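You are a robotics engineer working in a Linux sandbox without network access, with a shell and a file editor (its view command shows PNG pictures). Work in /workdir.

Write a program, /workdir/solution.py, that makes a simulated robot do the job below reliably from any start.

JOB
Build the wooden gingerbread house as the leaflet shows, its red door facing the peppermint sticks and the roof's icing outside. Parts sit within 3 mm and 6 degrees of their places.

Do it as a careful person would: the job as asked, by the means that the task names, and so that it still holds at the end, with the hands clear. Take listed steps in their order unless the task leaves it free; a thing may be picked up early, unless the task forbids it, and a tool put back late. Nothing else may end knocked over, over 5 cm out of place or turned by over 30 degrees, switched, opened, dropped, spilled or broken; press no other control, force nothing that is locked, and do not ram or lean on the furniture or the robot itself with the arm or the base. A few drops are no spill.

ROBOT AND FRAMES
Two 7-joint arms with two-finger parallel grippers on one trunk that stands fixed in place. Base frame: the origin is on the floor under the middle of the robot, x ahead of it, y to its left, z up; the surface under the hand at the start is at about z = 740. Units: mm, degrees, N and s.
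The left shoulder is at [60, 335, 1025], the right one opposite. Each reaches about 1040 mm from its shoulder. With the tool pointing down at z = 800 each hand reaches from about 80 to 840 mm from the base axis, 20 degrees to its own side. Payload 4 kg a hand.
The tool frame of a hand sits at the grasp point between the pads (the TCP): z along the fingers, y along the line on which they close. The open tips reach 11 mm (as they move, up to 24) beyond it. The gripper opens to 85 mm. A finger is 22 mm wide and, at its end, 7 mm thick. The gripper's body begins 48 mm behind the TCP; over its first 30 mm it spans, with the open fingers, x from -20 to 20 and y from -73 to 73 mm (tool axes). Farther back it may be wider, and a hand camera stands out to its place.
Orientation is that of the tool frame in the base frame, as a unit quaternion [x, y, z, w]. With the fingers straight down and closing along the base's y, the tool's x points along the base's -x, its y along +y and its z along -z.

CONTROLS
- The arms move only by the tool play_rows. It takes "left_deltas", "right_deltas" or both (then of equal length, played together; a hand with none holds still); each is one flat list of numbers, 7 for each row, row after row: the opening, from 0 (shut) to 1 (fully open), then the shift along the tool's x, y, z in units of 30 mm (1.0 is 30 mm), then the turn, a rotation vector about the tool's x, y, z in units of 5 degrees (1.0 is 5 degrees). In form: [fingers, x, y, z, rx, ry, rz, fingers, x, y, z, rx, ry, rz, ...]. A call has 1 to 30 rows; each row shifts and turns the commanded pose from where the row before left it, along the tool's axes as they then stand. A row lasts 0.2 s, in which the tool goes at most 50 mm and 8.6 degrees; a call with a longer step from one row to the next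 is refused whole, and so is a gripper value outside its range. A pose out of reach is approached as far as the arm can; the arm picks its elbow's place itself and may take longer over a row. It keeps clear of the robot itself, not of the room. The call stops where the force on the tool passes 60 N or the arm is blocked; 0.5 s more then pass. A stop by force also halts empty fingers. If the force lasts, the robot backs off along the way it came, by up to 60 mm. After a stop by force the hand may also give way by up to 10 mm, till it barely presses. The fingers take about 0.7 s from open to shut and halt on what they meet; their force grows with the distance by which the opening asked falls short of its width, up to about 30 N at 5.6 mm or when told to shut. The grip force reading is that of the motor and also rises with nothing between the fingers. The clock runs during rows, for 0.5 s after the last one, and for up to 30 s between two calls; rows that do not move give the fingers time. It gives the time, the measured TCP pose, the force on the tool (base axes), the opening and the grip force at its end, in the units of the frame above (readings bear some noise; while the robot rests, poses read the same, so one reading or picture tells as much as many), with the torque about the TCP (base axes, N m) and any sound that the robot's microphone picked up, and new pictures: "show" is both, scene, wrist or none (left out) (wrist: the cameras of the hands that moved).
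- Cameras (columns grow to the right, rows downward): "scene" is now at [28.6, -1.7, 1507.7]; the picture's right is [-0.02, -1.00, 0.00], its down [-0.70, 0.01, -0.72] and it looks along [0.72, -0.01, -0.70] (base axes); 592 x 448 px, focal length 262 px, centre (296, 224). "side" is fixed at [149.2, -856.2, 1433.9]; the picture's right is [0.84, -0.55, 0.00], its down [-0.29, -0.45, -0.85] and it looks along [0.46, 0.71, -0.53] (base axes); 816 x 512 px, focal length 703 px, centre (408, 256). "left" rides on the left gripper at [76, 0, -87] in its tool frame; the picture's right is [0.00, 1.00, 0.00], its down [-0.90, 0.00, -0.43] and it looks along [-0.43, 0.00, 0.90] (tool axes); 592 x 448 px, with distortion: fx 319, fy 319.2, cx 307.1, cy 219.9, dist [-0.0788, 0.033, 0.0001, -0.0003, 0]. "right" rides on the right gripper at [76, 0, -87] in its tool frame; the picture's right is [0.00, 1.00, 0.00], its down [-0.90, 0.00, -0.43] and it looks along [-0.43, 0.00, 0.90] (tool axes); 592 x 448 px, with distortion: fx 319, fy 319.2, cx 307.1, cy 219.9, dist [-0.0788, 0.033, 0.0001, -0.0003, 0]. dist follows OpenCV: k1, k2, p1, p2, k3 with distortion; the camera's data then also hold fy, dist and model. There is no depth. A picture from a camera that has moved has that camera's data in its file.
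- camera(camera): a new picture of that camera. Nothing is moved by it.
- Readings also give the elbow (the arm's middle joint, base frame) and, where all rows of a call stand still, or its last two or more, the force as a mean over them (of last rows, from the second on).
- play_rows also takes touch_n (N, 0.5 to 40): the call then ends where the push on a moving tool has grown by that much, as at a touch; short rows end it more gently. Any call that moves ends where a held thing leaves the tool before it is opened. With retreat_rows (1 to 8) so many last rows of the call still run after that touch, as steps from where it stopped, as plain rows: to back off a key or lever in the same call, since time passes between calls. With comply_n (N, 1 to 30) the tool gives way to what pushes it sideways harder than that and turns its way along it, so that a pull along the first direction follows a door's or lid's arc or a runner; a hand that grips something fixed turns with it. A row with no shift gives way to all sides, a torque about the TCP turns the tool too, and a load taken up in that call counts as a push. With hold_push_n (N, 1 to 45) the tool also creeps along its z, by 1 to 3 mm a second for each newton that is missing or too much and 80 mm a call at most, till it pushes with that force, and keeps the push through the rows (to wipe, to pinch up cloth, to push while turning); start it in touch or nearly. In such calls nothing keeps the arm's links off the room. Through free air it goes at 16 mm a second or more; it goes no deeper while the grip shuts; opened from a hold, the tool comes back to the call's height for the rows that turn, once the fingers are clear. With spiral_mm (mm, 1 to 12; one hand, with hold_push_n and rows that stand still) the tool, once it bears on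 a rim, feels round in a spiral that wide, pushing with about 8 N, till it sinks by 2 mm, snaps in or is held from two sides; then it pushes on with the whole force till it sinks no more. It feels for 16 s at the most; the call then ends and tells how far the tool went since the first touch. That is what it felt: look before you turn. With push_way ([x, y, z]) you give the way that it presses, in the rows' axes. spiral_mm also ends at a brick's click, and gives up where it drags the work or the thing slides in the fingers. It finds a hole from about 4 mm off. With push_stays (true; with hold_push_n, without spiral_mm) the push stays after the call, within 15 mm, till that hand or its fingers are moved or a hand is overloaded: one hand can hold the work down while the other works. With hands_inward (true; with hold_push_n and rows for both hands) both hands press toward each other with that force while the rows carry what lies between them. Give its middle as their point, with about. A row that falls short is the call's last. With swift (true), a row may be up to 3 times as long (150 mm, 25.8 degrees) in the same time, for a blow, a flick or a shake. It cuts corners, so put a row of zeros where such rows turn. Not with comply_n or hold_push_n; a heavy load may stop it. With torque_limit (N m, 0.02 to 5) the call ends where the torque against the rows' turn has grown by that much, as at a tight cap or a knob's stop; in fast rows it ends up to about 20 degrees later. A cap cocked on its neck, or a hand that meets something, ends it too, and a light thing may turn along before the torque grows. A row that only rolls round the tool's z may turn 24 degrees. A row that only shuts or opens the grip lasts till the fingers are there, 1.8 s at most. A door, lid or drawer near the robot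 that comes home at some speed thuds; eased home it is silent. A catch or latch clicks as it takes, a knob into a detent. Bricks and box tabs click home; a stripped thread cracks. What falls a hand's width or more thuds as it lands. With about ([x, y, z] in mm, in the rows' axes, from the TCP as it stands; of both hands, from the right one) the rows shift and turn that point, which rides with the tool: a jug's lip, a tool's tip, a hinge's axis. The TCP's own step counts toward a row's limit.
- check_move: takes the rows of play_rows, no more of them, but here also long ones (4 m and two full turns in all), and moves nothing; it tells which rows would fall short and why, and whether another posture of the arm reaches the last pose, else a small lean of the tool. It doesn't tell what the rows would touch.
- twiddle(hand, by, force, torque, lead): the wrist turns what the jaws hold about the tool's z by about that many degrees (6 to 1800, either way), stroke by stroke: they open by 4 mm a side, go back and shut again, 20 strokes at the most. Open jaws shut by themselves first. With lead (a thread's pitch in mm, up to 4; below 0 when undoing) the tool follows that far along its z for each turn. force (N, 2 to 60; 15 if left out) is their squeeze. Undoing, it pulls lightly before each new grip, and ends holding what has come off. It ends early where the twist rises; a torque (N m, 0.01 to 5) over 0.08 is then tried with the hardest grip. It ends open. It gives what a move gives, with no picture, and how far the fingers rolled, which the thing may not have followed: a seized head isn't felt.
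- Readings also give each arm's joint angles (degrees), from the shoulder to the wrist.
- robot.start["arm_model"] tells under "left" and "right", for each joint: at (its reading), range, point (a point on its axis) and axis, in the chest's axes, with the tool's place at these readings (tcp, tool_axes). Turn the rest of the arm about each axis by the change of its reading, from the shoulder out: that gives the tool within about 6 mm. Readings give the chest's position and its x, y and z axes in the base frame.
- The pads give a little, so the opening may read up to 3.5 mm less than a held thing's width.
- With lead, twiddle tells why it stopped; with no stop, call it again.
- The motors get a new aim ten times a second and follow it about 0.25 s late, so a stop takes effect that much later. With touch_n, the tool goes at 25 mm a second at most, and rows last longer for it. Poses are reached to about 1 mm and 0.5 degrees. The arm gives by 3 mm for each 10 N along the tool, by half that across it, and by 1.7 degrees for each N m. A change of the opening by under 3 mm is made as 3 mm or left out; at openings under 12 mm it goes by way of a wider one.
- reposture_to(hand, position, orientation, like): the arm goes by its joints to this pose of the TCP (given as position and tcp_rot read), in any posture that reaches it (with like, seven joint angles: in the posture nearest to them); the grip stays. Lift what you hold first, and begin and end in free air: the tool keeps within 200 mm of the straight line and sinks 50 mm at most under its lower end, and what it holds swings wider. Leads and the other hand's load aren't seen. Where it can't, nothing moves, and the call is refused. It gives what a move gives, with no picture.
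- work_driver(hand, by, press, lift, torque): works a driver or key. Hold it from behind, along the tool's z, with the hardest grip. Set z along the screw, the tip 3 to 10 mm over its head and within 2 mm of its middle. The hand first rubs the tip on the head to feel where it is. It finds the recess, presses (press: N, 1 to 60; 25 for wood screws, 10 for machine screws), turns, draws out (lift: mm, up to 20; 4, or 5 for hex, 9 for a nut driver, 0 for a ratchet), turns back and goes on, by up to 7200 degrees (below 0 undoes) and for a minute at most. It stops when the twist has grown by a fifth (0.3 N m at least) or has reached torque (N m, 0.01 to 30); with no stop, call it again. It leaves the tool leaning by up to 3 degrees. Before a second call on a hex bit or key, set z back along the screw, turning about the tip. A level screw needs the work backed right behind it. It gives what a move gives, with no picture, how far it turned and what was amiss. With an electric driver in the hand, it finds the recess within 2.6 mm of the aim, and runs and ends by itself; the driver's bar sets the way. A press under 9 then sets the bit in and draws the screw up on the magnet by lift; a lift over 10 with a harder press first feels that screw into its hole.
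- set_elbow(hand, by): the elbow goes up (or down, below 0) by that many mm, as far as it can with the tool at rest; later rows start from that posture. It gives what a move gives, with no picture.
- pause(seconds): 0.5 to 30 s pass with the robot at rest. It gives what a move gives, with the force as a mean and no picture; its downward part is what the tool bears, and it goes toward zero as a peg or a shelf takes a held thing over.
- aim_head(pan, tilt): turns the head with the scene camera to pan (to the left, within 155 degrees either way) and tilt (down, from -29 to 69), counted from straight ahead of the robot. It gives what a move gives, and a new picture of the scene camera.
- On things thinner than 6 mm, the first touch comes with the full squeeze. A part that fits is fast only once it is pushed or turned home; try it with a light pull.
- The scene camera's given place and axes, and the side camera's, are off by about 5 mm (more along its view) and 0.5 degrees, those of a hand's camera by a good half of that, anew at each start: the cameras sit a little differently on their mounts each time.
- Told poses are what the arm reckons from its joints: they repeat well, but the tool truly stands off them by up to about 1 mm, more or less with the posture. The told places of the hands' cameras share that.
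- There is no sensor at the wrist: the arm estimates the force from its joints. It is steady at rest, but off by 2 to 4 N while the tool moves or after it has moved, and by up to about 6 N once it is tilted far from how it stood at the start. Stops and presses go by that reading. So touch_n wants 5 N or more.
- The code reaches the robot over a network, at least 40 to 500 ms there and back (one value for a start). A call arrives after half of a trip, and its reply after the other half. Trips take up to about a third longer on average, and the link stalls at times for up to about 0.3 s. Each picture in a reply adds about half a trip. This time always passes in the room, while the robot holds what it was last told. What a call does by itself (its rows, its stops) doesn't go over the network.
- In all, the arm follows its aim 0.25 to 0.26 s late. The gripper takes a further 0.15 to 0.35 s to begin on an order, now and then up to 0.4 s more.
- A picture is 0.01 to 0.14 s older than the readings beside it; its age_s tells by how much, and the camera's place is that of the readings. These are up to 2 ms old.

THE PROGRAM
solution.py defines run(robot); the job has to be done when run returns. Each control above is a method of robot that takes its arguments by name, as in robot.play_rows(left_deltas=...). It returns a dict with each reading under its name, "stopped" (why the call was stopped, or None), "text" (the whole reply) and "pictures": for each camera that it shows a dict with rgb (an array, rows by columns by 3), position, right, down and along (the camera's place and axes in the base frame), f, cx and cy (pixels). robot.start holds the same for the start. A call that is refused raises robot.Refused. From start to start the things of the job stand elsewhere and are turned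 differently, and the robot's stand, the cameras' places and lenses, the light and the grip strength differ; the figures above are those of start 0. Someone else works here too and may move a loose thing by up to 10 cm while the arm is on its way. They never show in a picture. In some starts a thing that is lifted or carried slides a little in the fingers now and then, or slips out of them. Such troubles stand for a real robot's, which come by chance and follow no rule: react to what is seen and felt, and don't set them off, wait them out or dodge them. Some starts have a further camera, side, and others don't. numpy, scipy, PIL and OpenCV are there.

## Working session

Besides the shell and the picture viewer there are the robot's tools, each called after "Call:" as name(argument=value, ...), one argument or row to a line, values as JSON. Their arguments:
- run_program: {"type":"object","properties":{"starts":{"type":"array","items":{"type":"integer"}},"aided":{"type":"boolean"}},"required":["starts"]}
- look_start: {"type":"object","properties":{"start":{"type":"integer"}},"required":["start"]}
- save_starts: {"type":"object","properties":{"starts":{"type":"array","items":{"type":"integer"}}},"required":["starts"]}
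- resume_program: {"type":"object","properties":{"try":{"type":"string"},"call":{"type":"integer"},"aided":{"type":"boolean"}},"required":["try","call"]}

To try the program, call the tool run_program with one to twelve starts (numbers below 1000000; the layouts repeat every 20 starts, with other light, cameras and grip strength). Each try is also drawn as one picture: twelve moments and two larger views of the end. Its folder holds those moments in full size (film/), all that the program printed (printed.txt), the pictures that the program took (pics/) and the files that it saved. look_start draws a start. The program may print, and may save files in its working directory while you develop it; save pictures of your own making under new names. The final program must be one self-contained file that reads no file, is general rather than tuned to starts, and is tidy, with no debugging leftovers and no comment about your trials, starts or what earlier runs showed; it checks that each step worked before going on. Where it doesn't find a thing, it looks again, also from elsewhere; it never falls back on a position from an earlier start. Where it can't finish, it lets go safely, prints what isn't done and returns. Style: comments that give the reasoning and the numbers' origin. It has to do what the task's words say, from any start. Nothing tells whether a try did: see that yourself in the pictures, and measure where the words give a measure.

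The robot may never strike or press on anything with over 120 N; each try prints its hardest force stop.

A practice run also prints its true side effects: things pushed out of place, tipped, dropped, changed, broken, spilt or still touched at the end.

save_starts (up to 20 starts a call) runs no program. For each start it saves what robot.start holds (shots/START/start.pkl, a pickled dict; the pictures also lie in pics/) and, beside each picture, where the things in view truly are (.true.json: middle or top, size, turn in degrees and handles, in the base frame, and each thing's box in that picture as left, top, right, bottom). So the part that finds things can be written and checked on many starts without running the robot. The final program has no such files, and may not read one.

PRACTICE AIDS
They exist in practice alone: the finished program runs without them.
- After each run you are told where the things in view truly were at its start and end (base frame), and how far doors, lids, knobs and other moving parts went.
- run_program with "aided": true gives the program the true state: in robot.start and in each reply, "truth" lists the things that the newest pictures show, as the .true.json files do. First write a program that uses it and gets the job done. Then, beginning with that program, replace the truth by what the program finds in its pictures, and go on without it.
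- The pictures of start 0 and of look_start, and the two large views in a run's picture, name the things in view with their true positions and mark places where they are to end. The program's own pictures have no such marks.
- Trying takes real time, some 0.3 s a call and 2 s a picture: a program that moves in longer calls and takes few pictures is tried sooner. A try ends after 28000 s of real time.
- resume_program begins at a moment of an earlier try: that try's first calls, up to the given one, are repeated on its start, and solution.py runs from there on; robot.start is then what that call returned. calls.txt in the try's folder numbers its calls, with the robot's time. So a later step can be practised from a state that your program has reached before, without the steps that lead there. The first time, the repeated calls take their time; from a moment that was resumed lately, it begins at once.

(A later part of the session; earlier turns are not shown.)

```bash
cd /workdir && cat src/f_job.py
```

```text
# ---------------------------------------------------------------- the bench

GOOD_MATCH = 0.6    # share of edges found: 0.7 to 0.95 where a body is, under 0.4 where it isn't
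ROOM = 22.0         # kept free around what is carried; it may have slid 16 mm down the fingers


def lifted(T, height):
    return shift(z=height) @ T


class Bench:
    """The two arms and the kit: getting about without touching anything, and keeping track of things."""

    def __init__(self, robot):
        self.robot = robot
        self.left, self.right = self.arms = [Arm(robot, name) for name in ('left', 'right')]
        self.kit = Kit(shift(500, 0, BASE_Z))
        self.random = np.random.default_rng(0)

    def other(self, arm):
        return self.right if arm is self.left else self.left

    def arm_for(self, point):
        """The arm on this point's side, once the other is out of its way."""
        arm = self.left if point[1] > self.kit.board.pose[1, 3] else self.right
        self.park(self.other(arm))
        return arm

    # ------------------------------------------------------------ getting about

    def gap(self, arm, tool, limit, opening, apart_from=()):
        """How near the hand would come to anything but its load, with the tool at this pose."""
        others = [b for b in (*self.kit.bodies, self.other(arm).hand) if b not in (arm.load, *apart_from)]
        limit = clearance(gripper(round(opening)), tool, others, limit)
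        # The house stands only by its own weight, and the lightest brush would put it out of true.
        house = [b for b in others if b.parent is self.kit.base]
        return clearance(knuckles(round(opening)), tool, house, limit + 6) - 6

    def open_above(self, arm, tool, room, opening):
        """Whether the hand has this much room at this pose, and on its way down to it."""
        return all(self.gap(arm, lifted(tool, height), room, opening) >= room for height in (0, 25, 50, 90, 140))

    def relief(self):
        """A map of the heights that a hand has to stay above, in cells of 4 mm; gives its look-up and its top."""
        corner = self.kit.base.pose[:2, 3] - 800

        def cells(points):
            return tuple(np.clip((points[:, :2] - corner) / 4, 0, 399).astype(int).T)

        heights = np.full((400, 400), self.kit.base.pose[2, 3], np.float32)
        for part in self.kit.parts:
            if part.state not in ('held', 'lost'):
                points = apply(part.pose, np.vstack([part.shape.frame, part.shape.skin[0]]))
                np.maximum.at(heights, cells(points), points[:, 2])
        heights = cv2.dilate(heights, cv2.getStructuringElement(cv2.MORPH_ELLIPSE, (9, 9)))
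        return lambda points: heights[cells(points)] + ROOM, heights.max() + ROOM

    def step_clear(self, arm):
        """Steps aside if the hand or its load would come near something on its way up, such as a gable's hook."""
        others = [body for body in self.kit.bodies if body is not arm.load]

        def room(aside):
            ways = [aside / 2 + 5 * UP, *(aside + height * UP for height in range(10, 150, 10))]
            gap = min(self.gap(arm, pose(way) @ arm.at, 10, arm.width) for way in ways)
            return min(clearance(arm.load.shape, pose(way) @ arm.load.pose, others, gap) for way in ways) if arm.load else gap

        if room(np.zeros(3)) < 5:
            asides = [vec(x, y, 0) for length in (15, 35, 60) for x, y in circle(0, 0, length, 8)]
            aside = max([np.zeros(3), *asides], key=lambda aside: room(aside) - np.linalg.norm(aside) / 20)
            arm.move(pose(aside + 10 * UP) @ arm.at, step=7)

    def routes(self, arm, goal):
        """Ways to the goal, the best first: straight up, across, and straight down.

        An empty hand crosses above everything. A part is carried as low as there is room, in a bow
        round what stands in the way, so that it has not far to fall if it slips.
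        """
        relief, top = self.relief()
        outline = gripper(round(max(arm.opening, arm.width))).frame
        if arm.load:
            outline = np.vstack([outline, apply(arm.load.local, arm.load.shape.frame)])
        line = arm.between(arm.at, goal, 25, 7.5) if arm.load else arm.between(arm.at, goal)
        across = np.cross(UP, goal[:3, 3] - arm.at[:3, 3])
        rated = []
        for bow in (0, 0.15, -0.15, 0.3, -0.3) if arm.load else (0,):
            poses = [pose(across * bow * np.sin(np.pi * s)) @ T for s, T in zip(np.linspace(0, 1, len(line)), line)]
            needs = vec(*(T[2, 3] + ((relief(p) if arm.load else top) - p[:, 2]).max()
                          for T in poses for p in [apply(T, outline)]))
            needs = np.max([needs, np.r_[arm.at[2, 3], needs[:-1]], np.r_[needs[1:], goal[2, 3]]], axis=0)
            heights = np.minimum(np.maximum.accumulate(needs), np.maximum.accumulate(needs[::-1])[::-1])
            # It stays over the board, well away from the table's edge and the leaflet.
            astray = max(abs(apply(inverse(self.kit.board.pose), T[:3, 3])[0]) for T in poses) - 125
            rated.append((-heights.mean() - 30 * abs(bow) - 3 * max(astray, 0),
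                          [lifted(T, height - T[2, 3]) for T, height in zip(poses, heights)] + [goal]))
        return ranked(rated)

    def try_travel(self, arm, goal, stay_high=False, then=()):
        """Goes to the goal, or to above it, if the arm can get there and on through the poses `then`."""
        self.step_clear(arm)
        other = self.other(arm)
        obstacles = [body for body in (other.hand, other.load, self.kit.backdrop) if body]
        hand = gripper(round(max(arm.opening, arm.width)))
        least = min(12, clearance(hand, arm.at, obstacles, 13) - 1)
        for waypoints in self.routes(arm, goal):
            if (all(clearance(hand, T, obstacles, 12) >= least for T in arm.steps(waypoints, 50, 20))
                    and arm.can_follow(waypoints, then)):
                # A part that slips from a slow hand doesn't roll far.
                arm.move(*waypoints[:-1] if stay_high else waypoints, step=22 if arm.load else 40)
                return True
        return False

    def travel(self, arm, goal, stay_high=False):
        """Like try_travel, but if need be it starts afresh from the easy posture."""
        if not self.try_travel(arm, goal, stay_high):
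            arm.is_wound_up = True
            self.park(arm)
            if not self.try_travel(arm, goal, stay_high):
                raise Trouble('the %s hand cannot get there' % arm.name)

    def park(self, arm):
        """Beside the base, higher than any part, where neither the other arm nor the head's view is hindered.

        Over many moves the joints drift from their easy posture; here they are brought back to it.
        """
        rest = self.kit.board.pose @ hand_pose((20, arm.side * 310, 260), arm.side * 90)
        with contextlib.suppress(Shortfall):
            if apart(arm.at, rest)[0] > 10:
                self.try_travel(arm, rest)
        if apart(arm.at, rest)[0] > 10:
            arm.is_wound_up = True
            with contextlib.suppress(Shortfall):
                arm.move(lifted(arm.at, max(0, rest[2, 3] + 40 - arm.at[2, 3])))
            if arm.at[2, 3] < self.relief()[1] + 20:
                arm.read(self.robot.set_elbow(hand=arm.name, by=60))
                raise Trouble('the %s hand cannot rise clear of the parts' % arm.name)
        if arm.is_wound_up:
            with contextlib.suppress(self.robot.Refused):       # with a load it may find no way
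                arm.reposture(rest)
        if apart(arm.at, rest)[0] > 10:
            raise Trouble('the %s hand cannot get out of the way' % arm.name)

    # ------------------------------------------------------------ looking

    def look(self, arm):
        view = arm.look()
        view.hands = [Body('hand', each.hand.shape, each.at) for each in self.arms]
        return view

    def look_from(self, arm, yaw, target, distances, part=None):
        """A view of the target from one side, as close and as low as there is room; None if there is none."""
        arm.opening = 85
        obstacles = [b for b in (*self.kit.bodies, self.other(arm).hand) if b is not part]
        for distance, lean in itertools.product(distances, (20, 0)):
            tool = hand_pose((0, 0, 0), yaw) @ turn(y=-lean)
            tool = pose(target - apply(tool @ Arm.CAMERA, (0, 0, distance))) @ tool
            sight = np.linspace(apply(tool, Arm.CAMERA[:3, 3]), target, 100)[:-8]
            if part and any(b.shape.gap(apply(inverse(b.pose), sight), 1) < 0 for b in obstacles):
                continue
            if self.open_above(arm, tool, 25, 85) and self.try_travel(arm, tool):
                return self.look(arm)
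        return None

    def look_round(self, arm, target, distances, part=None, count=3):
        """Views of the target from `count` sides, if there are so many; with a part, from sides that don't hide it."""
        yaws = [arm.side * yaw for yaw in (0, 90, 180, 270)]
        if arm.side * arm.yaw_and_lean(arm.at)[0] > 135:
            yaws[:3] = yaws[2::-1]
        views = (self.look_from(arm, yaw, target, distances, part) for yaw in yaws)
        views = list(itertools.islice(filter(None, views), count))
        if not views:
            arm.is_wound_up = True
            raise Trouble('the %s hand finds nowhere to look from' % arm.name)
        return views

    # ------------------------------------------------------------ finding the kit

    def lay_out(self, where):
        """Sets the model of the kit up round a base at this pose."""
        self.kit = Kit(where)
        for arm in self.arms:
            arm.backdrop = self.kit.backdrop

    def find_base(self, pictures):
        """Finds the base, to some 20 mm, in the first of these pictures that shows it."""
        for picture in pictures.values():
            view, base = View(picture), Body('snow base', self.kit.base.shape, shift(500, 0, BASE_Z))
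            view.hands = [arm.hand for arm in self.arms]
            sweep(view, base, [], 300, range(-40, 41, 20), 20)
            if sweep(view, base, [], 24, range(-15, 16, 3), 4) > 0.8:
                return self.lay_out(base.pose)
        raise Trouble('the snow base is not to be seen')

    def calibrate(self, arm, agreed=None):
        """Shows the empty base to the hand's camera from four sides, one of them aslant."""
        base, sightings = self.kit.base, []
        arm.opening = 50
        for yaw, lean, height in ((90, -30, 80), (180, 0, 100), (90, 0, 100), (0, 0, 100)):
            self.travel(arm, base.pose @ hand_pose((0, 0, height), arm.side * yaw, (arm.side * lean, 0)) @ shift(20))
            view = self.look(arm)
            level = base.pose
            fit = self.follow(base, view, tilt=0.5)
            sightings.append((view, base.pose, fit.information))
            snow = np.median(view.sample(view.project(apply(base.pose, np.insert(circle(0, 0, 65), 2, 0, 1))), view.raw), 0)
            base.put(pose(base.pose[:3, 3], level[:3, :3]), None)
        if calibrate(arm, base, sightings) > 6:
            raise Trouble('the snow base was moved while the %s camera was looking at it' % arm.name)
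        arm.white = 200 * snow / snow.mean()
        # The two arms' told poses differ by a few mm; the second is made to agree with the first.
        if agreed is not None and apart(agreed, base.pose)[0] < 6:
            arm.world = agreed @ inverse(base.pose)
            base.put(agreed, None)

    def follow(self, holder, view, tilt=0.01):
        """Corrects the pose of the base or a block, which stay level, from a hand's view; gives the fit.

        A pose that is off along one axis still explains the edges that run that way. So unless
        a fit is plainly right, the holder is also sought nearby and far off, and the best fit counts.
        """
        before, parts, rated = holder.pose, self.kit.on(holder), []
        # The white base is plain to see by itself, whatever has befallen the house; a block is told by its parts too.
        riders = [] if holder is self.kit.base else parts

        def fitted(riders):
            fit = Fit(holder, [view], self.kit.bodies, (4, 4, 3, tilt, tilt, 2), riders=riders, reaches=(12, 6, 3))
            return fit if fit.count > 60 else None

        for sweeps in ([], [(24, range(-6, 7, 3), 4)], [(120, range(-30, 31, 10), 12), (16, range(-8, 9, 2), 4)]):
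            holder.put(before, None)
            for span, turns, step in sweeps:
                sweep(view, holder, parts, span, turns, step)
            if fit := fitted(riders):
                if fit.match > 0.78:
                    return fit
                rated.append((fit.match, (fit, holder.pose)))
        for fit, T in ranked(rated)[:1]:
            holder.put(T, None)
            # A move takes more proof than a stay. Where a part has left its hole, the bare block still fits.
            if fit.match > (0.5 if apart(before, T)[0] < 3 else 0.68) or (fit := fitted([])) and fit.match > 0.7:
                return fit
        holder.put(before, None)
        raise Trouble('the %s is not where it was' % holder.name)

    def go_over(self, arm, holder, goal):
        """Travels to above goal() and looks, till the holder has stayed where it was expected."""
        for _ in range(4):
            self.travel(arm, goal(), stay_high=True)
            before, view = holder.pose, self.look(arm)
            try:
                self.follow(holder, view)
                if apart(before, holder.pose)[0] < 10:
                    return view
            except Trouble:     # from higher up, all the ground over which it can have moved is in view
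                arm.move(lifted(arm.at, max(0, holder.pose[2, 3] + 320 - arm.at[2, 3])))
                self.follow(holder, self.look(arm))
        raise Trouble('the %s keeps moving' % holder.name)

    # ------------------------------------------------------------ finding parts

    def pinpoint(self, part, views):
        """Corrects the pose of a part that is roughly known; gives whether the views show it."""
        before = part.pose
        fit = best_fit(part, views, self.kit.bodies, [before])
        if fit.match < 0.7 or part.state == 'loose':
            cells = apply(before, part.shape.middle) + np.mgrid[-40:41:4, -40:41:4, -40:41:4].reshape(3, -1).T
            fit = locate(part, views, self.kit.bodies, cells, [part.pose])
        if fit.match > 0.5 and fit.count > 30:
            return True
        part.put(before, part.parent)
        return False

    def close_views(self, arm, part):
        return self.look_round(arm, part.middle, (180, 230, 290, 350), part)

    def look_closely(self, part, views):
        """Pinpoints a part that is loose, or may be."""
        part.put(part.pose, None)
        part.state = 'loose'
        part.is_pinpointed = self.pinpoint(part, views)
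        if not part.is_pinpointed:
            part.state = 'lost'
        return part.is_pinpointed

    def find(self, part):
        """Searches for a part: round where it was last, then over the whole board and the table about it."""
        board = self.kit.board.pose
        last = np.r_[part.middle[:2], board[2, 3]]
        spots = [apply(board, (x, y, 0)) for x in (-40, 140) for y in (-480, -240, 0, 240, 480)]
        for spot in [last, *sorted(spots, key=lambda spot: np.linalg.norm(spot - last))]:
            arm = self.arm_for(spot)
            try:
                views = self.look_round(arm, spot, (340, 400))
            except Trouble:
                continue
            # The fall may have shifted the holder on which it landed.
            with contextlib.suppress(Trouble):
                self.follow(min(self.kit.holders, key=lambda holder: np.linalg.norm(holder.middle - spot)), views[0])
            cells = spot + np.mgrid[-200:201:5, -200:201:5, -12:150:5].reshape(3, -1).T
            for _ in range(3):
                fit = locate(part, views, self.kit.bodies, cells)
                seen = part.middle
                resting = -13 < clearance(part.shape, part.pose, self.kit.bodies, 12) < 12
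                if fit.match > 0.4 and fit.count > 30 and resting and self.look_closely(part, self.close_views(self.arm_for(seen), part)):
                    return
                cells = cells[np.linalg.norm(cells - seen, axis=1) > part.shape.radius]
        raise Failure('the %s is nowhere on the table' % part.name)

    def seems_home(self, part, views):
        """Whether these views show a waiting or placed part in its hole, or too little of it to tell otherwise."""
        home = part.pose
        fit = Fit(part, views, self.kit.bodies, (1.5, 1.5, 1.5, 2, 2, 2), home @ pose(part.shape.middle))
        mm, degrees = part.off(home)
        part.put(home, part.parent)
        return fit.match > 0.55 and mm < 2.2 and degrees < 4 or fit.count < 12 * len(views)

    def verify(self, arm, part, views):
        """Makes sure that a part is in its hole, by a close look if these views leave a doubt; else it is loose or lost."""
        if self.seems_home(part, views) or self.seems_home(part, views := self.close_views(arm, part)):
            return True
        holder, local, state, home = part.parent, part.local, part.state, part.pose
        seen = self.look_closely(part, views)
        mm, degrees = part.off(home)
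        if seen and (mm < 2.6 and degrees < 5.2 or state == 'waiting' and mm < 7 and degrees < 8):
            part.parent, part.local, part.state = holder, local, state
        return part.state == state
```

```bash
cd /workdir && sed -n 1,250p src/g_job.py
```

```text
# ---------------------------------------------------------------- the job

class Job(Bench):
    """Building the house, and putting right what goes wrong on the way."""

    # ------------------------------------------------------------ picking

    def take(self, arm, part, grasp):
        """Comes along the tool's axis to the grasp and shuts the fingers on the part; backs off if that fails."""
        goal = part.pose @ grasp.pose
        arm.move(goal @ shift(z=-45))
        touched = arm.move(goal @ shift(z=-10), step=5, touch=10) or arm.move(goal, step=4, touch=10)
        short = pose_step(inverse(arm.at) @ goal)
        if not touched or short[2] < 1.5:
            arm.grip(0)
            if -3.5 < arm.width - grasp.width < 3:
                # The pads centre the part and square it up; along them it stays as it was.
                part.parent, part.local, part.state = arm.hand, step_pose(short * (1, 0, 1, 0, 1, 0)) @ inverse(grasp.pose), 'held'
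                arm.load, arm.grasp = part, grasp
                return
            arm.grip(grasp.opening)
        arm.move(goal @ shift(z=-50), step=10)
        raise Trouble('the fingers did not get hold of the %s' % part.name)

    def pick(self, part):
        """Draws a part out of its block."""
        arm = self.arm_for(part.middle)
        if arm.is_wound_up:
            self.park(arm)
        grasp = placing_grasps(part, arm.side)[0]
        arm.opening = grasp.opening
        view = self.go_over(arm, part.block, lambda: part.pose @ grasp.pose @ shift(z=-50))
        if not self.seems_home(part, [view]):
            if not self.verify(arm, part, [view]):
                return
            arm.opening = grasp.opening
            self.go_over(arm, part.block, lambda: part.pose @ grasp.pose @ shift(z=-50))
        self.take(arm, part, grasp)
        arm.move(lifted(arm.at, TAB + 8), step=7)

    def loose_grasps(self, arm, part):
        """The grasps that fit a loose part as it lies, the most promising first."""
        lying = part.pose

        def room(tool, opening, limit):
            return self.gap(arm, lying @ tool, limit, opening, [part])

        def deepened(tool, width):
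            for depth in (12, 8, 5, 3.5, 2.5, 1.5):
                if room(tool @ shift(z=depth), width, 1) > 0.3 and (area := hold(part, tool @ shift(z=depth), width)) > 20:
                    return tool @ shift(z=depth), area
            return tool, 0

        def lean(tool):
            return np.degrees(np.arccos(np.clip(-lying[2, :3] @ tool[:3, 2], -1, 1)))

        options = [(2.5 - 0.1 * abs(arm.side * arm.yaw_and_lean(lying @ grasp.pose)[0] - 90) / 90, grasp)
                   for grasp in placing_grasps(part, arm.side) if lean(grasp.pose) < 55 and room(grasp.pose, grasp.width, 2) > 1]
        for tool, width in shallow_grasps(part):
            if lean(tool) < 62 and room(tool, width, 1) > 0.3:
                tool, area = deepened(tool, width)
                lever = np.linalg.norm(apply(tool, (0, 0, finger_tip(width))) - part.shape.middle)
                options += [(min(area, 120) / 120 + min(85 - width, 10) / 10 - lever / 200, Grasp(tool @ turn(z=roll), min(85, width + 18), width))
                            for roll in (0, 180) if area]
        rated = []
        for merit, grasp in sorted(options, key=lambda option: lean(option[1].pose) / 70 - option[0]):
            # The fingers come as wide as there is room for; their tips may all but graze the ground.
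            for opening in (grasp.opening, min(grasp.opening, grasp.width + 11), min(grasp.opening, grasp.width + 6)):
                spare = min(room(grasp.pose @ shift(z=-back), opening, 5) for back in (3, 12, 25, 50))
                if spare > 1.5 and clearance(gripper(round(opening)), lying @ grasp.pose, [part], 1) > 0.5:
                    break
            else:
                continue
            grasp = grasp._replace(opening=opening)
            snag = min(clearance(part.shape, pose(share * way_out(part, grasp)) @ lying,
                                 [body for body in self.kit.bodies if body is not part], 0) for share in (0.4, 0.7, 1))
            if snag > -5 and self.open_above(arm, lying @ grasp.pose @ shift(z=-50), 6, opening):
                # The more room the other hand has to take it over, the better.
                direct = 12 if grasp.for_placing else max((room_between(grasp, other) for other in takeovers(part, grasp, -arm.side)[:1]), default=-3)
                yaw = arm.side * arm.yaw_and_lean(lying @ grasp.pose)[0]
                rated.append((merit - lean(grasp.pose) / 70 + spare / 8 + min(opening - grasp.width, 14) / 20 + snag / 5
                              + direct / 10 - abs(yaw - 90) / 600 + self.random.normal(0, 0.1 * part.troubles), grasp))
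                if len(rated) > 60:
                    break
        return (grasp for grasp in ranked(rated)
                if grasp.for_placing or takeovers(part, grasp, -arm.side) or stopgaps(part, grasp, arm.side))

    def fetch(self, part):
        """Picks up a loose part, by whatever grasp fits it as it lies."""
        arm = self.arm_for(part.middle)
        part.is_pinpointed = False
        for grasp in itertools.islice(self.loose_grasps(arm, part), 12):
            arm.opening = grasp.opening
            if self.try_travel(arm, part.pose @ grasp.pose @ shift(z=-50), then=[part.pose @ grasp.pose]):
                break
        else:
            return self.drag(arm, part)
        # From here the camera's errors weigh least; but a single view says little about depth.
        before, view = part.pose, self.look(arm)
        fit = Fit(part, [view], self.kit.bodies, (1.2, 1.2, 0.4, 0.3, 0.3, 0.6), pose(part.middle))
        if fit.count < 25 or fit.match < GOOD_MATCH:
            part.put(before, None)
            if fit.count >= 25 and fit.match < 0.3:
                raise Trouble('the %s no longer lies where it did' % part.name)
        self.take(arm, part, grasp)
        arm.move(pose(way_out(part, grasp)) @ arm.at, step=7)

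    def poke(self, arm, part, point, normal, way):
        """Brings the shut fingertips against a part at this point of a face, then moves them by `way`."""
        arm.opening = 0
        corners = [(x, y, finger_tip(0)) for x in (-11, 11) for y in (-6.5, 6.5)]
        for lean, toward, yaw in itertools.product((0, 25, 45), range(0, 360, 45), (90, 0, 180)):
            tool = hand_pose((0, 0, 0), arm.side * yaw, apply(turn(z=toward), (lean, 0, 0))[:2])
            tips = apply(tool, corners)
            tool = pose(point - tips[tips @ normal < (tips @ normal).min() + 1].mean(0)) @ tool
            start = pose(10 * normal) @ tool
            if (clearance(gripper(0), start, [part], 8) > 7.5 and self.open_above(arm, start @ shift(z=-50), 6, 0)
                    and all(self.gap(arm, T, 3, 0, [part]) > 2.5 for T in (start @ shift(z=-25), start, tool, pose(way / 2) @ tool, pose(way) @ tool))
                    and self.try_travel(arm, start @ shift(z=-50), then=[start])):
                arm.move(start, step=10)
                if normal[2] > 0.5:
                    # From the touch, 2.5 mm deeper make some 8 N, with which friction takes the part along.
                    arm.move(pose(-4 * normal) @ tool, step=2, touch=5)
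                    arm.move(pose(-2.5 * normal) @ arm.at, pose(way - 2.5 * normal) @ arm.at, step=3, touch=25)
                else:
                    arm.move(tool, pose(way) @ tool, step=3, touch=10)
                arm.move(pose(12 * normal) @ arm.at, pose(12 * normal) @ arm.at @ shift(z=-50), step=10)
                return True
        return False

    def drag_ways(self, arm, part):
        """Free level ways for a loose part: first those at whose end a grasp fits, then those toward more room."""
        lying, others = part.pose, [body for body in self.kit.bodies if body is not part]
        standing = [body for body in others if isinstance(body, Part)]
        points = apply(lying, part.shape.skin[0][:400]) + 2 * UP

        def overlap(way):
            return sum((body.shape.heights(apply(inverse(body.pose), points + way)) < -1).mean() for body in others)

        def merit(way):
            off_board = max(0, abs(apply(inverse(self.kit.board.pose), part.middle + way)[0]) - 110)
            return ((clearance(part.shape, pose(way) @ lying, standing, 40) - off_board) / 12 - np.linalg.norm(way) / 150
                    + self.random.normal(0, 0.2 + 0.1 * part.troubles))

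        ways = [apply(turn(z=angle), length * self.kit.base.pose[:3, 0]) for angle in range(0, 360, 30) for length in (30, 60, 90, 120)]
        ways = ranked([(merit(way), way) for way in ways if max(map(overlap, np.linspace(0, way, 12))) < overlap(0) + 0.02])
        for way in ways[:16]:
            part.put(pose(way) @ lying, None)
            fits = any(self.loose_grasps(arm, part))
            part.put(lying, None)
            if fits:
                yield way
        yield from ways[:8]

    def drag(self, arm, part):
        """No grasp fits the part where it lies, so it is pushed by an edge, or else drawn by its top."""
        points, normals = apply(part.pose, part.shape.skin[0]), part.shape.skin[1] @ part.pose[:3, :3].T
        for way in self.drag_ways(arm, part):
            # The nearer the finger is to the line through the part's middle, the less the part turns.
            order = np.argsort(np.linalg.norm(np.cross(points - part.middle, unit(way)), axis=1))
            pushing, drawing = order[normals[order] @ unit(way) < -0.7], order[normals[order, 2] > 0.6]
            if any(self.poke(arm, part, points[k], normals[k], way) for k in (*pushing[:12:2], *drawing[:120:15])):
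                part.put(pose(0.9 * way) @ part.pose, None)
                raise Trouble('the %s had to be moved clear' % part.name)
        raise Trouble('no finger gets at the %s' % part.name)

    # ------------------------------------------------------------ from hand to hand

    def meetings(self, giver, grasp):
        """Poses of the held part at which the other hand can take it: the hands lean alike, each to its own side."""
        part = giver.load
        first, second = inverse(part.local), grasp.pose
        inward = unit(first[:3, 2] - second[:3, 2])
        down = first[:3, 2] + second[:3, 2] - 0.05 * first[:3, 0]
        down = unit(down - inward * (down @ inward))
        level = pose(rotation=[giver.side * np.cross(inward, down), -giver.side * inward, -down]) @ pose(-part.shape.middle)
        others = [body for body in self.kit.bodies if body is not part]

        def free(T):
            hand = gripper(round(grasp.opening))
            shapes = ((part.shape, np.eye(4)), (giver.hand.shape, first), (hand, second), (hand, second @ shift(z=-90)))
            return all(clearance(shape, lifted(T, height) @ local, others, 25) >= 25 for height in (0, 45, 90) for shape, local in shapes)

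        # The part is held as low as may be, and over the board, in case it falls.
        for swing in ((0, 0, 0), (0, -20, 0), (0, 0, 25), (0, 0, -25), (20, 0, 0), (-20, 0, 0)):
            spots = (self.kit.board.pose @ shift(x, y, z) @ turn(*swing) @ level
                     for z in range(70, 330, 20) for y in (0, giver.side * 130, -giver.side * 130) for x in (-60, 30))
            yield from itertools.islice(filter(free, spots), 1)

    def hand_over(self, giver):
        """Passes the part to the other hand, which takes it for placing or else so that it can pass it back for that."""
        part, taker = giver.load, self.other(giver)
        held = giver.grasp._replace(pose=inverse(part.local))
        for grasp in takeovers(part, held, taker.side)[:3] or stopgaps(part, held, giver.side):
            taker.opening = grasp.opening
            if any(taker.can_follow(taker.between(taker.at, T @ grasp.pose @ shift(z=-90)), [T @ grasp.pose])
                   and self.try_travel(giver, T @ inverse(part.local))
                   and self.try_travel(taker, part.pose @ grasp.pose @ shift(z=-90)) for T in self.meetings(giver, grasp)):
                break
        else:
            raise Trouble('the hands cannot meet to pass the %s' % part.name)
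        try:
            views = [self.look(giver), self.look(taker)]
            if not self.pinpoint(part, views):
                raise Trouble('the %s is not seen in the fingers' % part.name)
            if room_between(held._replace(pose=inverse(part.local)), grasp) < 1.5:
                raise Trouble('the %s has turned in the fingers' % part.name)
            taker.move(part.pose @ grasp.pose @ shift(z=-45))
            views.append(self.look(taker))
            Fit(part, views, self.kit.bodies, (1, 1, 1, 1, 1, 1), part.pose @ pose(part.shape.middle))
            # The giver's views tell how the part is turned; where it is for the taker, the taker's own tell better.
            Fit(part, views[1:], self.kit.bodies, (1, 1, 0.5, 0.1, 0.1, 0.1), part.pose @ grasp.pose @ shift(z=15))
            self.take(taker, part, grasp)
        except Trouble:
            taker.move(taker.at @ shift(z=-60))
            raise
        giver.load = None
        giver.grip(held.opening)
        giver.move(giver.at @ shift(z=-25), step=6)
        giver.move(giver.at @ shift(z=-50))
        self.measure_hold(taker, [self.look(giver), self.look(taker)])
        self.park(giver)

    def measure_hold(self, arm, views):
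        """How the part sits in the fingers. It lies flat between the pads, so the views only have to tell the rest."""
        part, before = arm.load, arm.load.pose
        round_part = 1.5 if part.is_round else 0.2
        fit = Fit(part, views, self.kit.bodies, (0.6, 0.1, 1, round_part / 3, 1.5, round_part), arm.at @ shift(z=15))
        if fit.match < 0.5:
            part.put(before, arm.hand)

    # ------------------------------------------------------------ placing

    def look_at_load(self, arm):
        """Looks at the base and at how the part sits in the fingers; gives how far it has slid down.

        From the hand's camera a slide looks much like a shift sideways, and a turn of a degree
        is within the view's error; so the part counts as unmoved unless a move fits clearly better.
        """
        part, view = arm.load, self.look(arm)
        held, trials = part.pose, []
        across = arm.at[:3, 1]
        down = unit(np.cross(np.cross(across, -UP), across))        # the steepest way along the pads
        frame = pose(apply(arm.at, (0, 0, 12)), np.c_[np.cross(across, down), across, down])
        for slide, swing, penalty in ((0, 0.25, 0), (0, 1.5, 0.08), (4, 1, 0.08), (8, 1, 0.08), (12, 1, 0.08), (16, 1, 0.08)):
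            part.put(pose(slide * down) @ held, arm.hand)
            fit = Fit(part, [view], self.kit.bodies, (0.3, 0.3, 2, 0.3, swing, 0.3), frame)
            trials.append((fit.match - penalty * (abs(fit.step[4]) < 1.6 or slide > 0), part.pose))
        match, seen = max(trials, key=lambda trial: trial[0])
        seen = seen if match > 0.55 else held
```

```bash
cd /workdir && sed -n 251,500p src/g_job.py; cat dev/dbg.py dev/drop.py dev/ed.py dev/lg.sh
```

```text
        part.put(seen, arm.hand)
        before = self.kit.base.pose
        self.follow(self.kit.base, view)
        if apart(before, self.kit.base.pose)[0] > 8:
            raise Trouble('the snow base has been moved')
        return held[2, 3] - seen[2, 3]

    def choose_place(self, arm, part):
        """Of the part's like poses on the base, the one that leaves the opened hand most room."""
        def cost(place):
            tool = self.kit.base.pose @ place @ inverse(part.local)
            yaw = arm.side * arm.yaw_and_lean(tool)[0]
            return abs(yaw - 80) / 100 + (yaw < -25) * 20 - self.gap(arm, tool, 8, arm.grasp.opening, [self.kit.base])
        return min((part.place @ turn(z=yaw) for yaw in part.turns), key=cost)

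    def let_go(self, arm, place, opening):
        part, arm.load = arm.load, None
        part.parent, part.local, part.state = self.kit.base, place, 'placed'
        arm.grip(opening)

    def insert(self, arm, part):
        """Sets a part's tab, peg or tenon into its hole."""
        base, place = self.kit.base, self.choose_place(arm, part)
        depth = 27 if part.kind == 'chimney' else TAB

        def tool(height, aside=(0, 0), yaw=0.0):
            return base.pose @ shift(*aside, height) @ place @ turn(z=yaw) @ inverse(part.local)

        # A wall has only 1 mm to spare on each side between the gables, so it comes down askew, and so far
        # inward that its end can't catch on a gable's edge as it is squared. The ornaments come down a little
        # outward, away from the roof's overhang and the gables' hooks.
        askew = 30 * arm.side * (part.kind == 'wall')
        away = unit(place[:2, 3] - (HOUSE_X, 0)) * dict(wall=-16, stick=12, tree=12, gumdrop=12).get(part.kind, 0)
        self.go_over(arm, base, lambda: tool(depth + ROOM, away, askew))
        arm.move(tool(arm.at[2, 3] - tool(0)[2, 3], away, askew), tool(depth + ROOM, away, askew), step=20)
        arm.move(tool(depth + ROOM, away), tool(depth + ROOM), step=10, swing=5)
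        slid = self.look_at_load(arm)

        def feel(aside):
            """Lowers the part till it touches; gives how far above home it is if it never slid."""
            start = min(arm.at[2, 3] - tool(0)[2, 3], depth + 10)
            if not arm.move(tool(start + 1, aside), tool(depth + 4, aside), step=4, touch=8):
                arm.move(tool(depth + 2, aside), tool(-4 - max(slid, 0), aside), step=3, touch=8)
            return arm.at[2, 3] - tool(0)[2, 3] + slid

        # Chamfers lead it in from 1.2 mm off, so the tries lie 1.8 mm apart. If it has slid down the
        # fingers, home feels like the rim; then the touches on the true rim tell the two apart.
        tries = [(0, 0), (0, 0), *circle(0, 0, 1.8, 6), *circle(0, 0, 3.4, 10), (0, 0)]
        touches = []
        while tries:
            aside = tries.pop(0)
            height = feel(aside)
            touches.append((height, aside))
            rim = max(touch[0] for touch in touches)
            if height < max(3.5, rim - 7.5):
                break
            deepest, there = min(touches, key=lambda touch: touch[0])
            if len(touches) == 1 and height < depth - 3:
                tries.insert(0, 4 * unit(place[:2, 0] * np.sign(place[:2, 0] @ (away + 0.1))))
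            elif deepest < rim - 7.5 and len(touches) < 30:
                tries.insert(0, there)
            arm.move(lifted(arm.at, depth + 4), step=7)
        else:
            # Its hold was misjudged; passing it from hand to hand measures that anew.
            arm.grasp = arm.grasp._replace(for_placing=False)
            arm.move(tool(depth + ROOM), tool(depth + ROOM, away), tool(depth + ROOM, away, askew), step=7, swing=5)
            raise Trouble('the %s does not go into its hole' % part.name)
        self.let_go(arm, place, arm.grasp.opening)
        arm.move(arm.at @ shift(z=-50), step=15)

    def lay_roof(self, arm, part):
        """Stands a panel in the hooks and lowers it on one finger, since the other would be trapped under it."""
        base, side = self.kit.base, np.sign(part.place[1, 3])

        def tool(height):
            # 1 mm up the slope, from where it slides into the hooks by itself.
            return base.pose @ roof_place(side, 75) @ shift(0.6, 0, height + 0.8) @ inverse(part.local)

        self.go_over(arm, base, lambda: tool(30))
        arm.move(tool(30), step=20)
        slid = self.look_at_load(arm)
        if not arm.move(tool(20), tool(10), step=4, touch=6):
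            arm.move(tool(6), tool(-6 - max(slid, 0)), step=2, touch=5)
        # The hooks' tips are 6 mm above their corners.
        if arm.at[2, 3] - tool(0)[2, 3] > 4:
            arm.grasp = arm.grasp._replace(for_placing=part.troubles % 3 < 2)
            arm.move(tool(30), step=7)
            raise Trouble('the %s does not go down into the hooks' % part.name)
        standing = base.pose @ roof_place(side, 75)
        grip = inverse(standing) @ arm.at
        self.let_go(arm, part.place, 24)
        # The upper edge rests on the inner pad, ever nearer its tip. The second panel falls the last
        # 7 degrees, as the finger would otherwise press on the first.
        arc = [(68, 21), (60, 13), (53, 9), (47, 6), (42, 6), (40, 6)]
        if sum(other.kind == 'roof' for other in self.kit.on(base)) > 1:
            arc = arc[:4]
        waypoints = []
        for slope, overlap in arc:
            edge = apply(inverse(roof_place(side, 75)) @ roof_place(side, slope), (PLATE / 2, 0, ROOF_LENGTH - TAB))
            waypoints.append(standing @ pose((edge[0] - 12, grip[1, 3], edge[2] + finger_tip(24) - overlap), grip[:3, :3]))
        arm.move(*waypoints, step=4)
        arm.move(arm.at @ shift(z=-11), step=3)
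        arm.move(lifted(arm.at, 50), step=15)

    def straighten(self, part):
        """A gable has 6 degrees of play in its slot and stays leaning once it is past 4; a finger pushes it back."""
        home, part.is_pinpointed = self.kit.base.pose @ part.place, False
        normal = home[:3, 0] * np.sign(home[:3, 0] @ part.pose[:3, 2])
        arm = self.arm_for(part.middle + (0, 50 * (-1) ** part.troubles, 0))
        for y, z in ((0, 100), (48 * arm.side, 45), (0, 60)):
            upright = apply(home, (0, y, z)) + normal * PLATE / 2
            leaning = normal * (normal @ (apply(part.pose, (0, y, z)) - apply(home, (0, y, z))) + 1)
            if self.poke(arm, part, upright + leaning, normal, -leaning):
                part.parent, part.local, part.state = self.kit.base, part.place, 'placed'
                return self.verify(arm, part, [self.look(arm)])
        raise Trouble('no finger gets at the leaning %s' % part.name)

    # ------------------------------------------------------------ the whole

    def prepare(self, attempt):
        """Finds the kit and calibrates the hands' cameras on it; later attempts look with the head turned."""
        if self.left.backdrop:
            self.clear_hands()
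        self.find_base((self.robot.aim_head(pan=(0, 20, -20)[attempt % 3], tilt=52) if attempt else self.robot.start)['pictures'])
        for arm in self.arms:
            self.park(arm)
        self.calibrate(self.right)
        self.lay_out(self.kit.base.pose)
        self.park(self.right)
        self.calibrate(self.left, self.kit.base.pose)

    def inspect(self):
        """Looks the house over from three sides; what isn't in its place afterwards counts as loose or lost."""
        base = self.kit.base
        arm = self.left if self.left.at[1, 3] - base.middle[1] < base.middle[1] - self.right.at[1, 3] else self.right
        self.park(self.other(arm))
        views = self.look_round(arm, apply(base.pose, (0, 0, 40)), (260, 320, 380))
        self.follow(base, views[0])
        # Under the roof a wall can neither be seen well nor get out of its slot.
        roofed = sum(part.kind == 'roof' for part in self.kit.on(base)) == 2
        return all(self.verify(arm, part, views) for part in self.kit.on(base) if not (roofed and part.kind == 'wall'))

    def advance(self, part):
        """Takes the part one step toward its place."""
        if part.state != 'held':
            part.earlier_troubles = part.troubles
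        if part.state == 'waiting':
            self.pick(part)
        elif part.state == 'lost':
            self.find(part)
        elif part.state == 'loose':
            mm, degrees = part.off(self.kit.base.pose @ part.place)
            if not part.is_pinpointed:
                self.look_closely(part, self.close_views(self.arm_for(part.middle), part))
            elif part.kind == 'gable' and mm < 8 and degrees < 8:
                self.straighten(part)
            else:
                self.fetch(part)
        else:
            arm = self.left if self.left.load is part else self.right
            self.park(self.other(arm))
            if part.troubles > part.earlier_troubles + 3:
                return self.set_down(arm)
            if arm.is_wound_up and (part.troubles > part.earlier_troubles or arm.joints[5] < 0):
                self.park(arm)
            if not arm.grasp.for_placing:
                return self.hand_over(arm)
            (self.lay_roof if part.kind == 'roof' else self.insert)(arm, part)
            if not self.verify(arm, part, [self.look(arm)]):
                raise Trouble('the %s does not sit in its place' % part.name)

    def build(self):
        """Works through the leaflet's steps. The house is inspected before the roof goes on,
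        before the chimney and at the end; also after each trouble, and once a loose part has been fetched."""
        for attempt in range(6):
            try:
                self.prepare(attempt)
                break
            except (Trouble, self.robot.Refused) as trouble:
                print('%s; looking again' % trouble)
        else:
            raise Failure('the kit was not found')
        inspected, is_suspect = None, False
        for _ in range(250):
            to_do = [part for part in self.kit.parts if part.state != 'placed']
            part = next((arm.load for arm in self.arms if arm.load), to_do[0] if to_do else None)
            state = part.state if part else 'waiting'
            is_due = inspected != len(to_do) and (not part or state == 'waiting' and part.name in ('right roof panel', 'chimney'))
            try:
                if (is_due or is_suspect and state in ('waiting', 'loose')) and self.kit.on(self.kit.base):
                    is_suspect = not self.inspect()
                    inspected = None if is_suspect else len(to_do)
                elif part:
                    self.advance(part)
                    is_suspect |= state == 'loose' and part.state == 'held'
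                else:
                    return
            except (Trouble, self.robot.Refused) as trouble:
                print('%s; trying again' % trouble)
                part, is_suspect = part or self.kit.parts[-1], True
                part.troubles += 1
                if part.troubles > 16:
                    raise Failure('the %s gave trouble too often' % part.name) from trouble
        raise Failure('the parts do not stay in their places')

    def set_down(self, arm):
        """Lowers what the hand holds onto its side's block, or where that is crowded onto the table, and lets go."""
        part = arm.load
        standing = [body for body in self.kit.parts if body.state in ('waiting', 'placed', 'loose')]
        spots = [apply(self.kit.board.pose, (x, arm.side * y, 40)) for y in (250, 440) for x in (0, -70, 70)]
        spot = max(spots, key=lambda spot: clearance(part.shape, pose(spot - part.middle) @ part.pose, standing, 45))
        self.try_travel(arm, pose(spot - part.middle) @ arm.at, stay_high=True)
        lowest = apply(part.pose, part.shape.corners)[:, 2].min()
        arm.move(lifted(arm.at, self.kit.table.pose[2, 3] - lowest), step=5, touch=6)
        arm.load, part.state = None, 'loose'
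        part.put(part.pose, None)
        arm.grip(arm.grasp.opening)
        arm.move(arm.at @ shift(z=-50), step=15)

    def clear_hands(self):
        for arm in sorted(self.arms, key=lambda arm: bool(arm.load)):
            with contextlib.suppress(Trouble, self.robot.Refused):
                if arm.load:
                    self.set_down(arm)
                self.park(arm)


def run(robot):
    job = Job(robot)
    try:
        job.build()
        print('The house is built.')
    except Failure as failure:
        print('Not finished: %s. Not in place: %s.' % (failure, ', '.join(p.name for p in job.kit.parts if p.state != 'placed') or 'unsure'))
    job.clear_hands()

# ======== dev only: logging
import sys, traceback
LOG = open('log.txt', 'w')
CTX = dict(truth=None, t=0, n=0)
def log(*a):
    print('[%d %.0f]' % (CTX['n'], CTX['t']), *a, file=LOG); LOG.flush()
_dump = Rec._dump
def _dump2(s, x):
    _dump(s, x); n, kw, r = x
    if n != 'start': CTX['n'] += 1
    if isinstance(r, dict):
        CTX['t'] = r.get('time_s', CTX['t'])
        if r.get('truth') and r.get('pictures'): CTX['truth'] = r['truth']
        if r.get('stopped') and "row's line" not in r['stopped']: log('STOPPED', r['stopped'])
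        snd = [l for l in r.get('text', '').split('\n') if 'sound' in l or 'heard' in l]
        if snd: log('SOUND', snd)
        if n == 'check_move' and 'would fall short' in r['text']: log('CHECK', r['text'][:300].replace('\n', ' | '))
Rec._dump = _dump2
def truth_of(b):
    key = {'wall': 'side wall', 'roof': 'roof', 'stick': 'stick', 'tree': 'tree'}.get(getattr(b, 'kind', ''), 'slotted' if 'block' in b.name else b.name)
    c = [t for t in CTX['truth'] or [] if key in t['name']]
    if not c: return ''
    t = min(c, key=lambda t: np.linalg.norm(t['centre'] - b.middle))
    return 'truth-model %s yaw %s tilt %s' % (t['centre'] - b.middle, t['yaw'], t['tilt'])
_fit = Fit.__init__
QUIET = [0]
def _fit2(s, body, *a, **k):
    _fit(s, body, *a, **k)
    if not QUIET[0]: log('   fit', body.name, 'match %.2f n %d' % (s.match, s.count), s.step, truth_of(body))
Fit.__init__ = _fit2
_move = Arm.move
def _move2(s, *w, **k):
    r = _move(s, *w, **k)
    log('   move', s.name, k.get('touch') or '', 'TOUCH' if r else '', 'at', s.at[:3, 3], 'err', s.at[:3, 3] - w[-1][:3, 3], '%.2f' % apart(s.at, w[-1])[1], 'w', s.width, 'q', s.joints.round().astype(int))
    return r
Arm.move = _move2
def _wrap(name):
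    f = getattr(Job, name)
    def g(s, *a, **k):
        log(name, *[x.name for x in a if hasattr(x, 'name')])
        t = time.process_time()
        try:
            r = f(s, *a, **k)
        except (Trouble, s.robot.Refused) as e:
            log('TROUBLE in', name, e); raise
        if isinstance(r, (bool, np.bool_, float)): log('  ->', name, r)
        if time.process_time() - t > 8: log('  cpu', name, '%.0f' % (time.process_time() - t))
        return r
    setattr(Job, name, g)
for _n in ('calibrate', 'pick', 'insert', 'lay_roof', 'look_at_load', 'take', 'fetch', 'poke', 'drag', 'hand_over', 'measure_hold', 'straighten',
           'inspect', 'find', 'look_closely', 'verify', 'set_down', 'loose_grasps'): _wrap(_n)
_cal = calibrate
def calibrate(arm, base, s):
    r = _cal(arm, base, s); log('MOUNT', arm.name, pose_step(arm.mount), 'base', pose_step(base.pose), 'worst %.1f' % r, arm.white); return r
_best = best_fit
def best_fit(part, *a):
    QUIET[0] += 1
    try: f = _best(part, *a)
    finally: QUIET[0] -= 1
    log('   best', part.name, 'match %.2f n %d' % (f.match, f.count), 'at', part.middle, 'tilt %.0f' % np.degrees(np.arccos(np.clip(part.pose[2, 2], -1, 1))), truth_of(part))
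    return f
_take = Job.take
def _take2(s, arm, part, grasp):
    y, l = arm.yaw_and_lean(part.pose @ grasp.pose)
    log('   GRASP', 'w %.0f/%.0f tip %s yaw %.0f lean %s' % (grasp.width, grasp.opening, apply(grasp.pose, (0, 0, finger_tip(grasp.width))).round(), y, l.round()), 'placing' * grasp.for_placing)
    return _take(s, arm, part, grasp)
Job.take = _take2
_job_init = Job.__init__
def _job_init2(s, robot):
    _job_init(s, Rec(robot))
Job.__init__ = _job_init2
_run = run
def run(robot):
    try:
        _run(robot)
    except Exception as e:
        log('CRASH', traceback.format_exc()); print('CRASH', repr(e)[:200])
    finally:
        print('time %.0f calls %d' % (CTX['t'], CTX['n']))
SAMPLES = []
def _hook(name, kind):
    f = getattr(Job, name)
    def g(s, *a, **k):
        views = f(s, *a, **k)
        part = a[3] if len(a) > 3 else CTX.get('sought')
        if part is not None and sum(o['name'] == part.name for o in SAMPLES) < 4:
            SAMPLES.append(dict(call=CTX['n'], name=part.name, kind='close' if len(a) > 3 else 'far', calls=[v.call for v in views],
                                cal=(a[0].mount, a[0].white, a[0].world), cam=a[0].name,
                                hands=[[(h.pose, w) for h, w in zip(v.hands, v.widths)] for v in views],
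                                bodies=[(b.name, b.pose, getattr(b, 'state', None)) for b in (s.kit.board, *s.kit.holders, *s.kit.parts)]))
            pickle.dump(SAMPLES, open('locs2.pkl', 'wb'))
        return views
    setattr(Job, name, g)
_hook('look_round', '')
_look = Job.look
def _look2(s, arm):
    v = _look(s, arm); v.call = CTX['n']; v.widths = [a.width for a in s.arms]; return v
Job.look = _look2
_find = Job.find
def _find2(s, part):
    CTX['sought'] = part
    try: return _find(s, part)
    finally: CTX['sought'] = None
Job.find = _find2
_safe = Arm.safe_stretch
def _safe2(s, poses):
    n = CTX['n']; r = _safe(s, poses)
    if len(r) < len(poses) or CTX['n'] > n: log('ELBOW', s.name, len(r), len(poses), 'raised', CTX['n'] - n, 'gaps', s.elbow_gaps(poses)[[0, -1]], s.joints)
    return r
Arm.safe_stretch = _safe2

# ======== dev only: practice drops
RNG = np.random.default_rng(int(time.time() * 1e6) % 2 ** 32)
DROP = set()
_travel = Job.travel
def _travel2(s, arm, goal, stay_high=False):
    if arm.load and arm.load.name in DROP:
        DROP.discard(arm.load.name)
        w = s.routes(arm, goal)[0][:-1]
        k = int(RNG.integers(1, len(w)))
        poses = arm.steps(w[:k + 1], 22, 7.5)
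        if len(poses) > 25: arm.move(*poses[:-25], step=23); poses = poses[-25:]
        d = arm.deltas(poses); rows = d[arm.name + '_deltas']
        for r in range(max(0, len(rows) - 21), len(rows), 7): rows[r] = (arm.grasp.width + 8) / 85
        part = arm.load; arm.load = None
        arm.read(s.robot.play_rows(**d))
        arm.grip(arm.grasp.width + 12)
        part.put(part.pose, None); part.state = 'lost'
        log('PRACTICE DROP', part.name, k, len(w), part.middle - s.kit.base.pose[:3, 3])
        raise Trouble('practice drop')
    return _travel(s, arm, goal, stay_high)
Job.travel = _travel2
_names = [p.name for p in Kit(np.eye(4)).parts]
DROP.update(RNG.choice(_names, 4, replace=False))
print('practice drops:', ', '.join(n for n in _names if n in DROP))
def sub(f,a,b):
    f='/workdir/'+f; s=open(f).read(); assert s.count(a)==1,(f,a,s.count(a)); open(f,'w').write(s.replace(a,b))
def cut(f,a,z,b):
    """replaces from a up to (not including) z"""
    f='/workdir/'+f; s=open(f).read(); assert s.count(a)==1,(f,a,s.count(a)); i=s.index(a); j=s.index(z,i+len(a)) if z else len(s); open(f,'w').write(s[:i]+b+s[j:])
A,B,C,D,E,F,G=('src/'+n for n in ('a_geom.py','b_models.py','c_vision.py','d_kit.py','e_arm.py','f_job.py','g_job.py'))
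#!/bin/bash
# lg.sh run [from-call] [to-call]
awk -v a=${2:-0} -v b=${3:-99999} '{n=substr($1,2)+0; if(n>=a&&n<=b)print}' /workdir/runs/$1/log.txt | sed 's/truth-model/tm/; s/  */ /g; s/\[ /[/g; s/ \]/]/g; s/ q \[.*//; s/match //' | cut -c1-150
```

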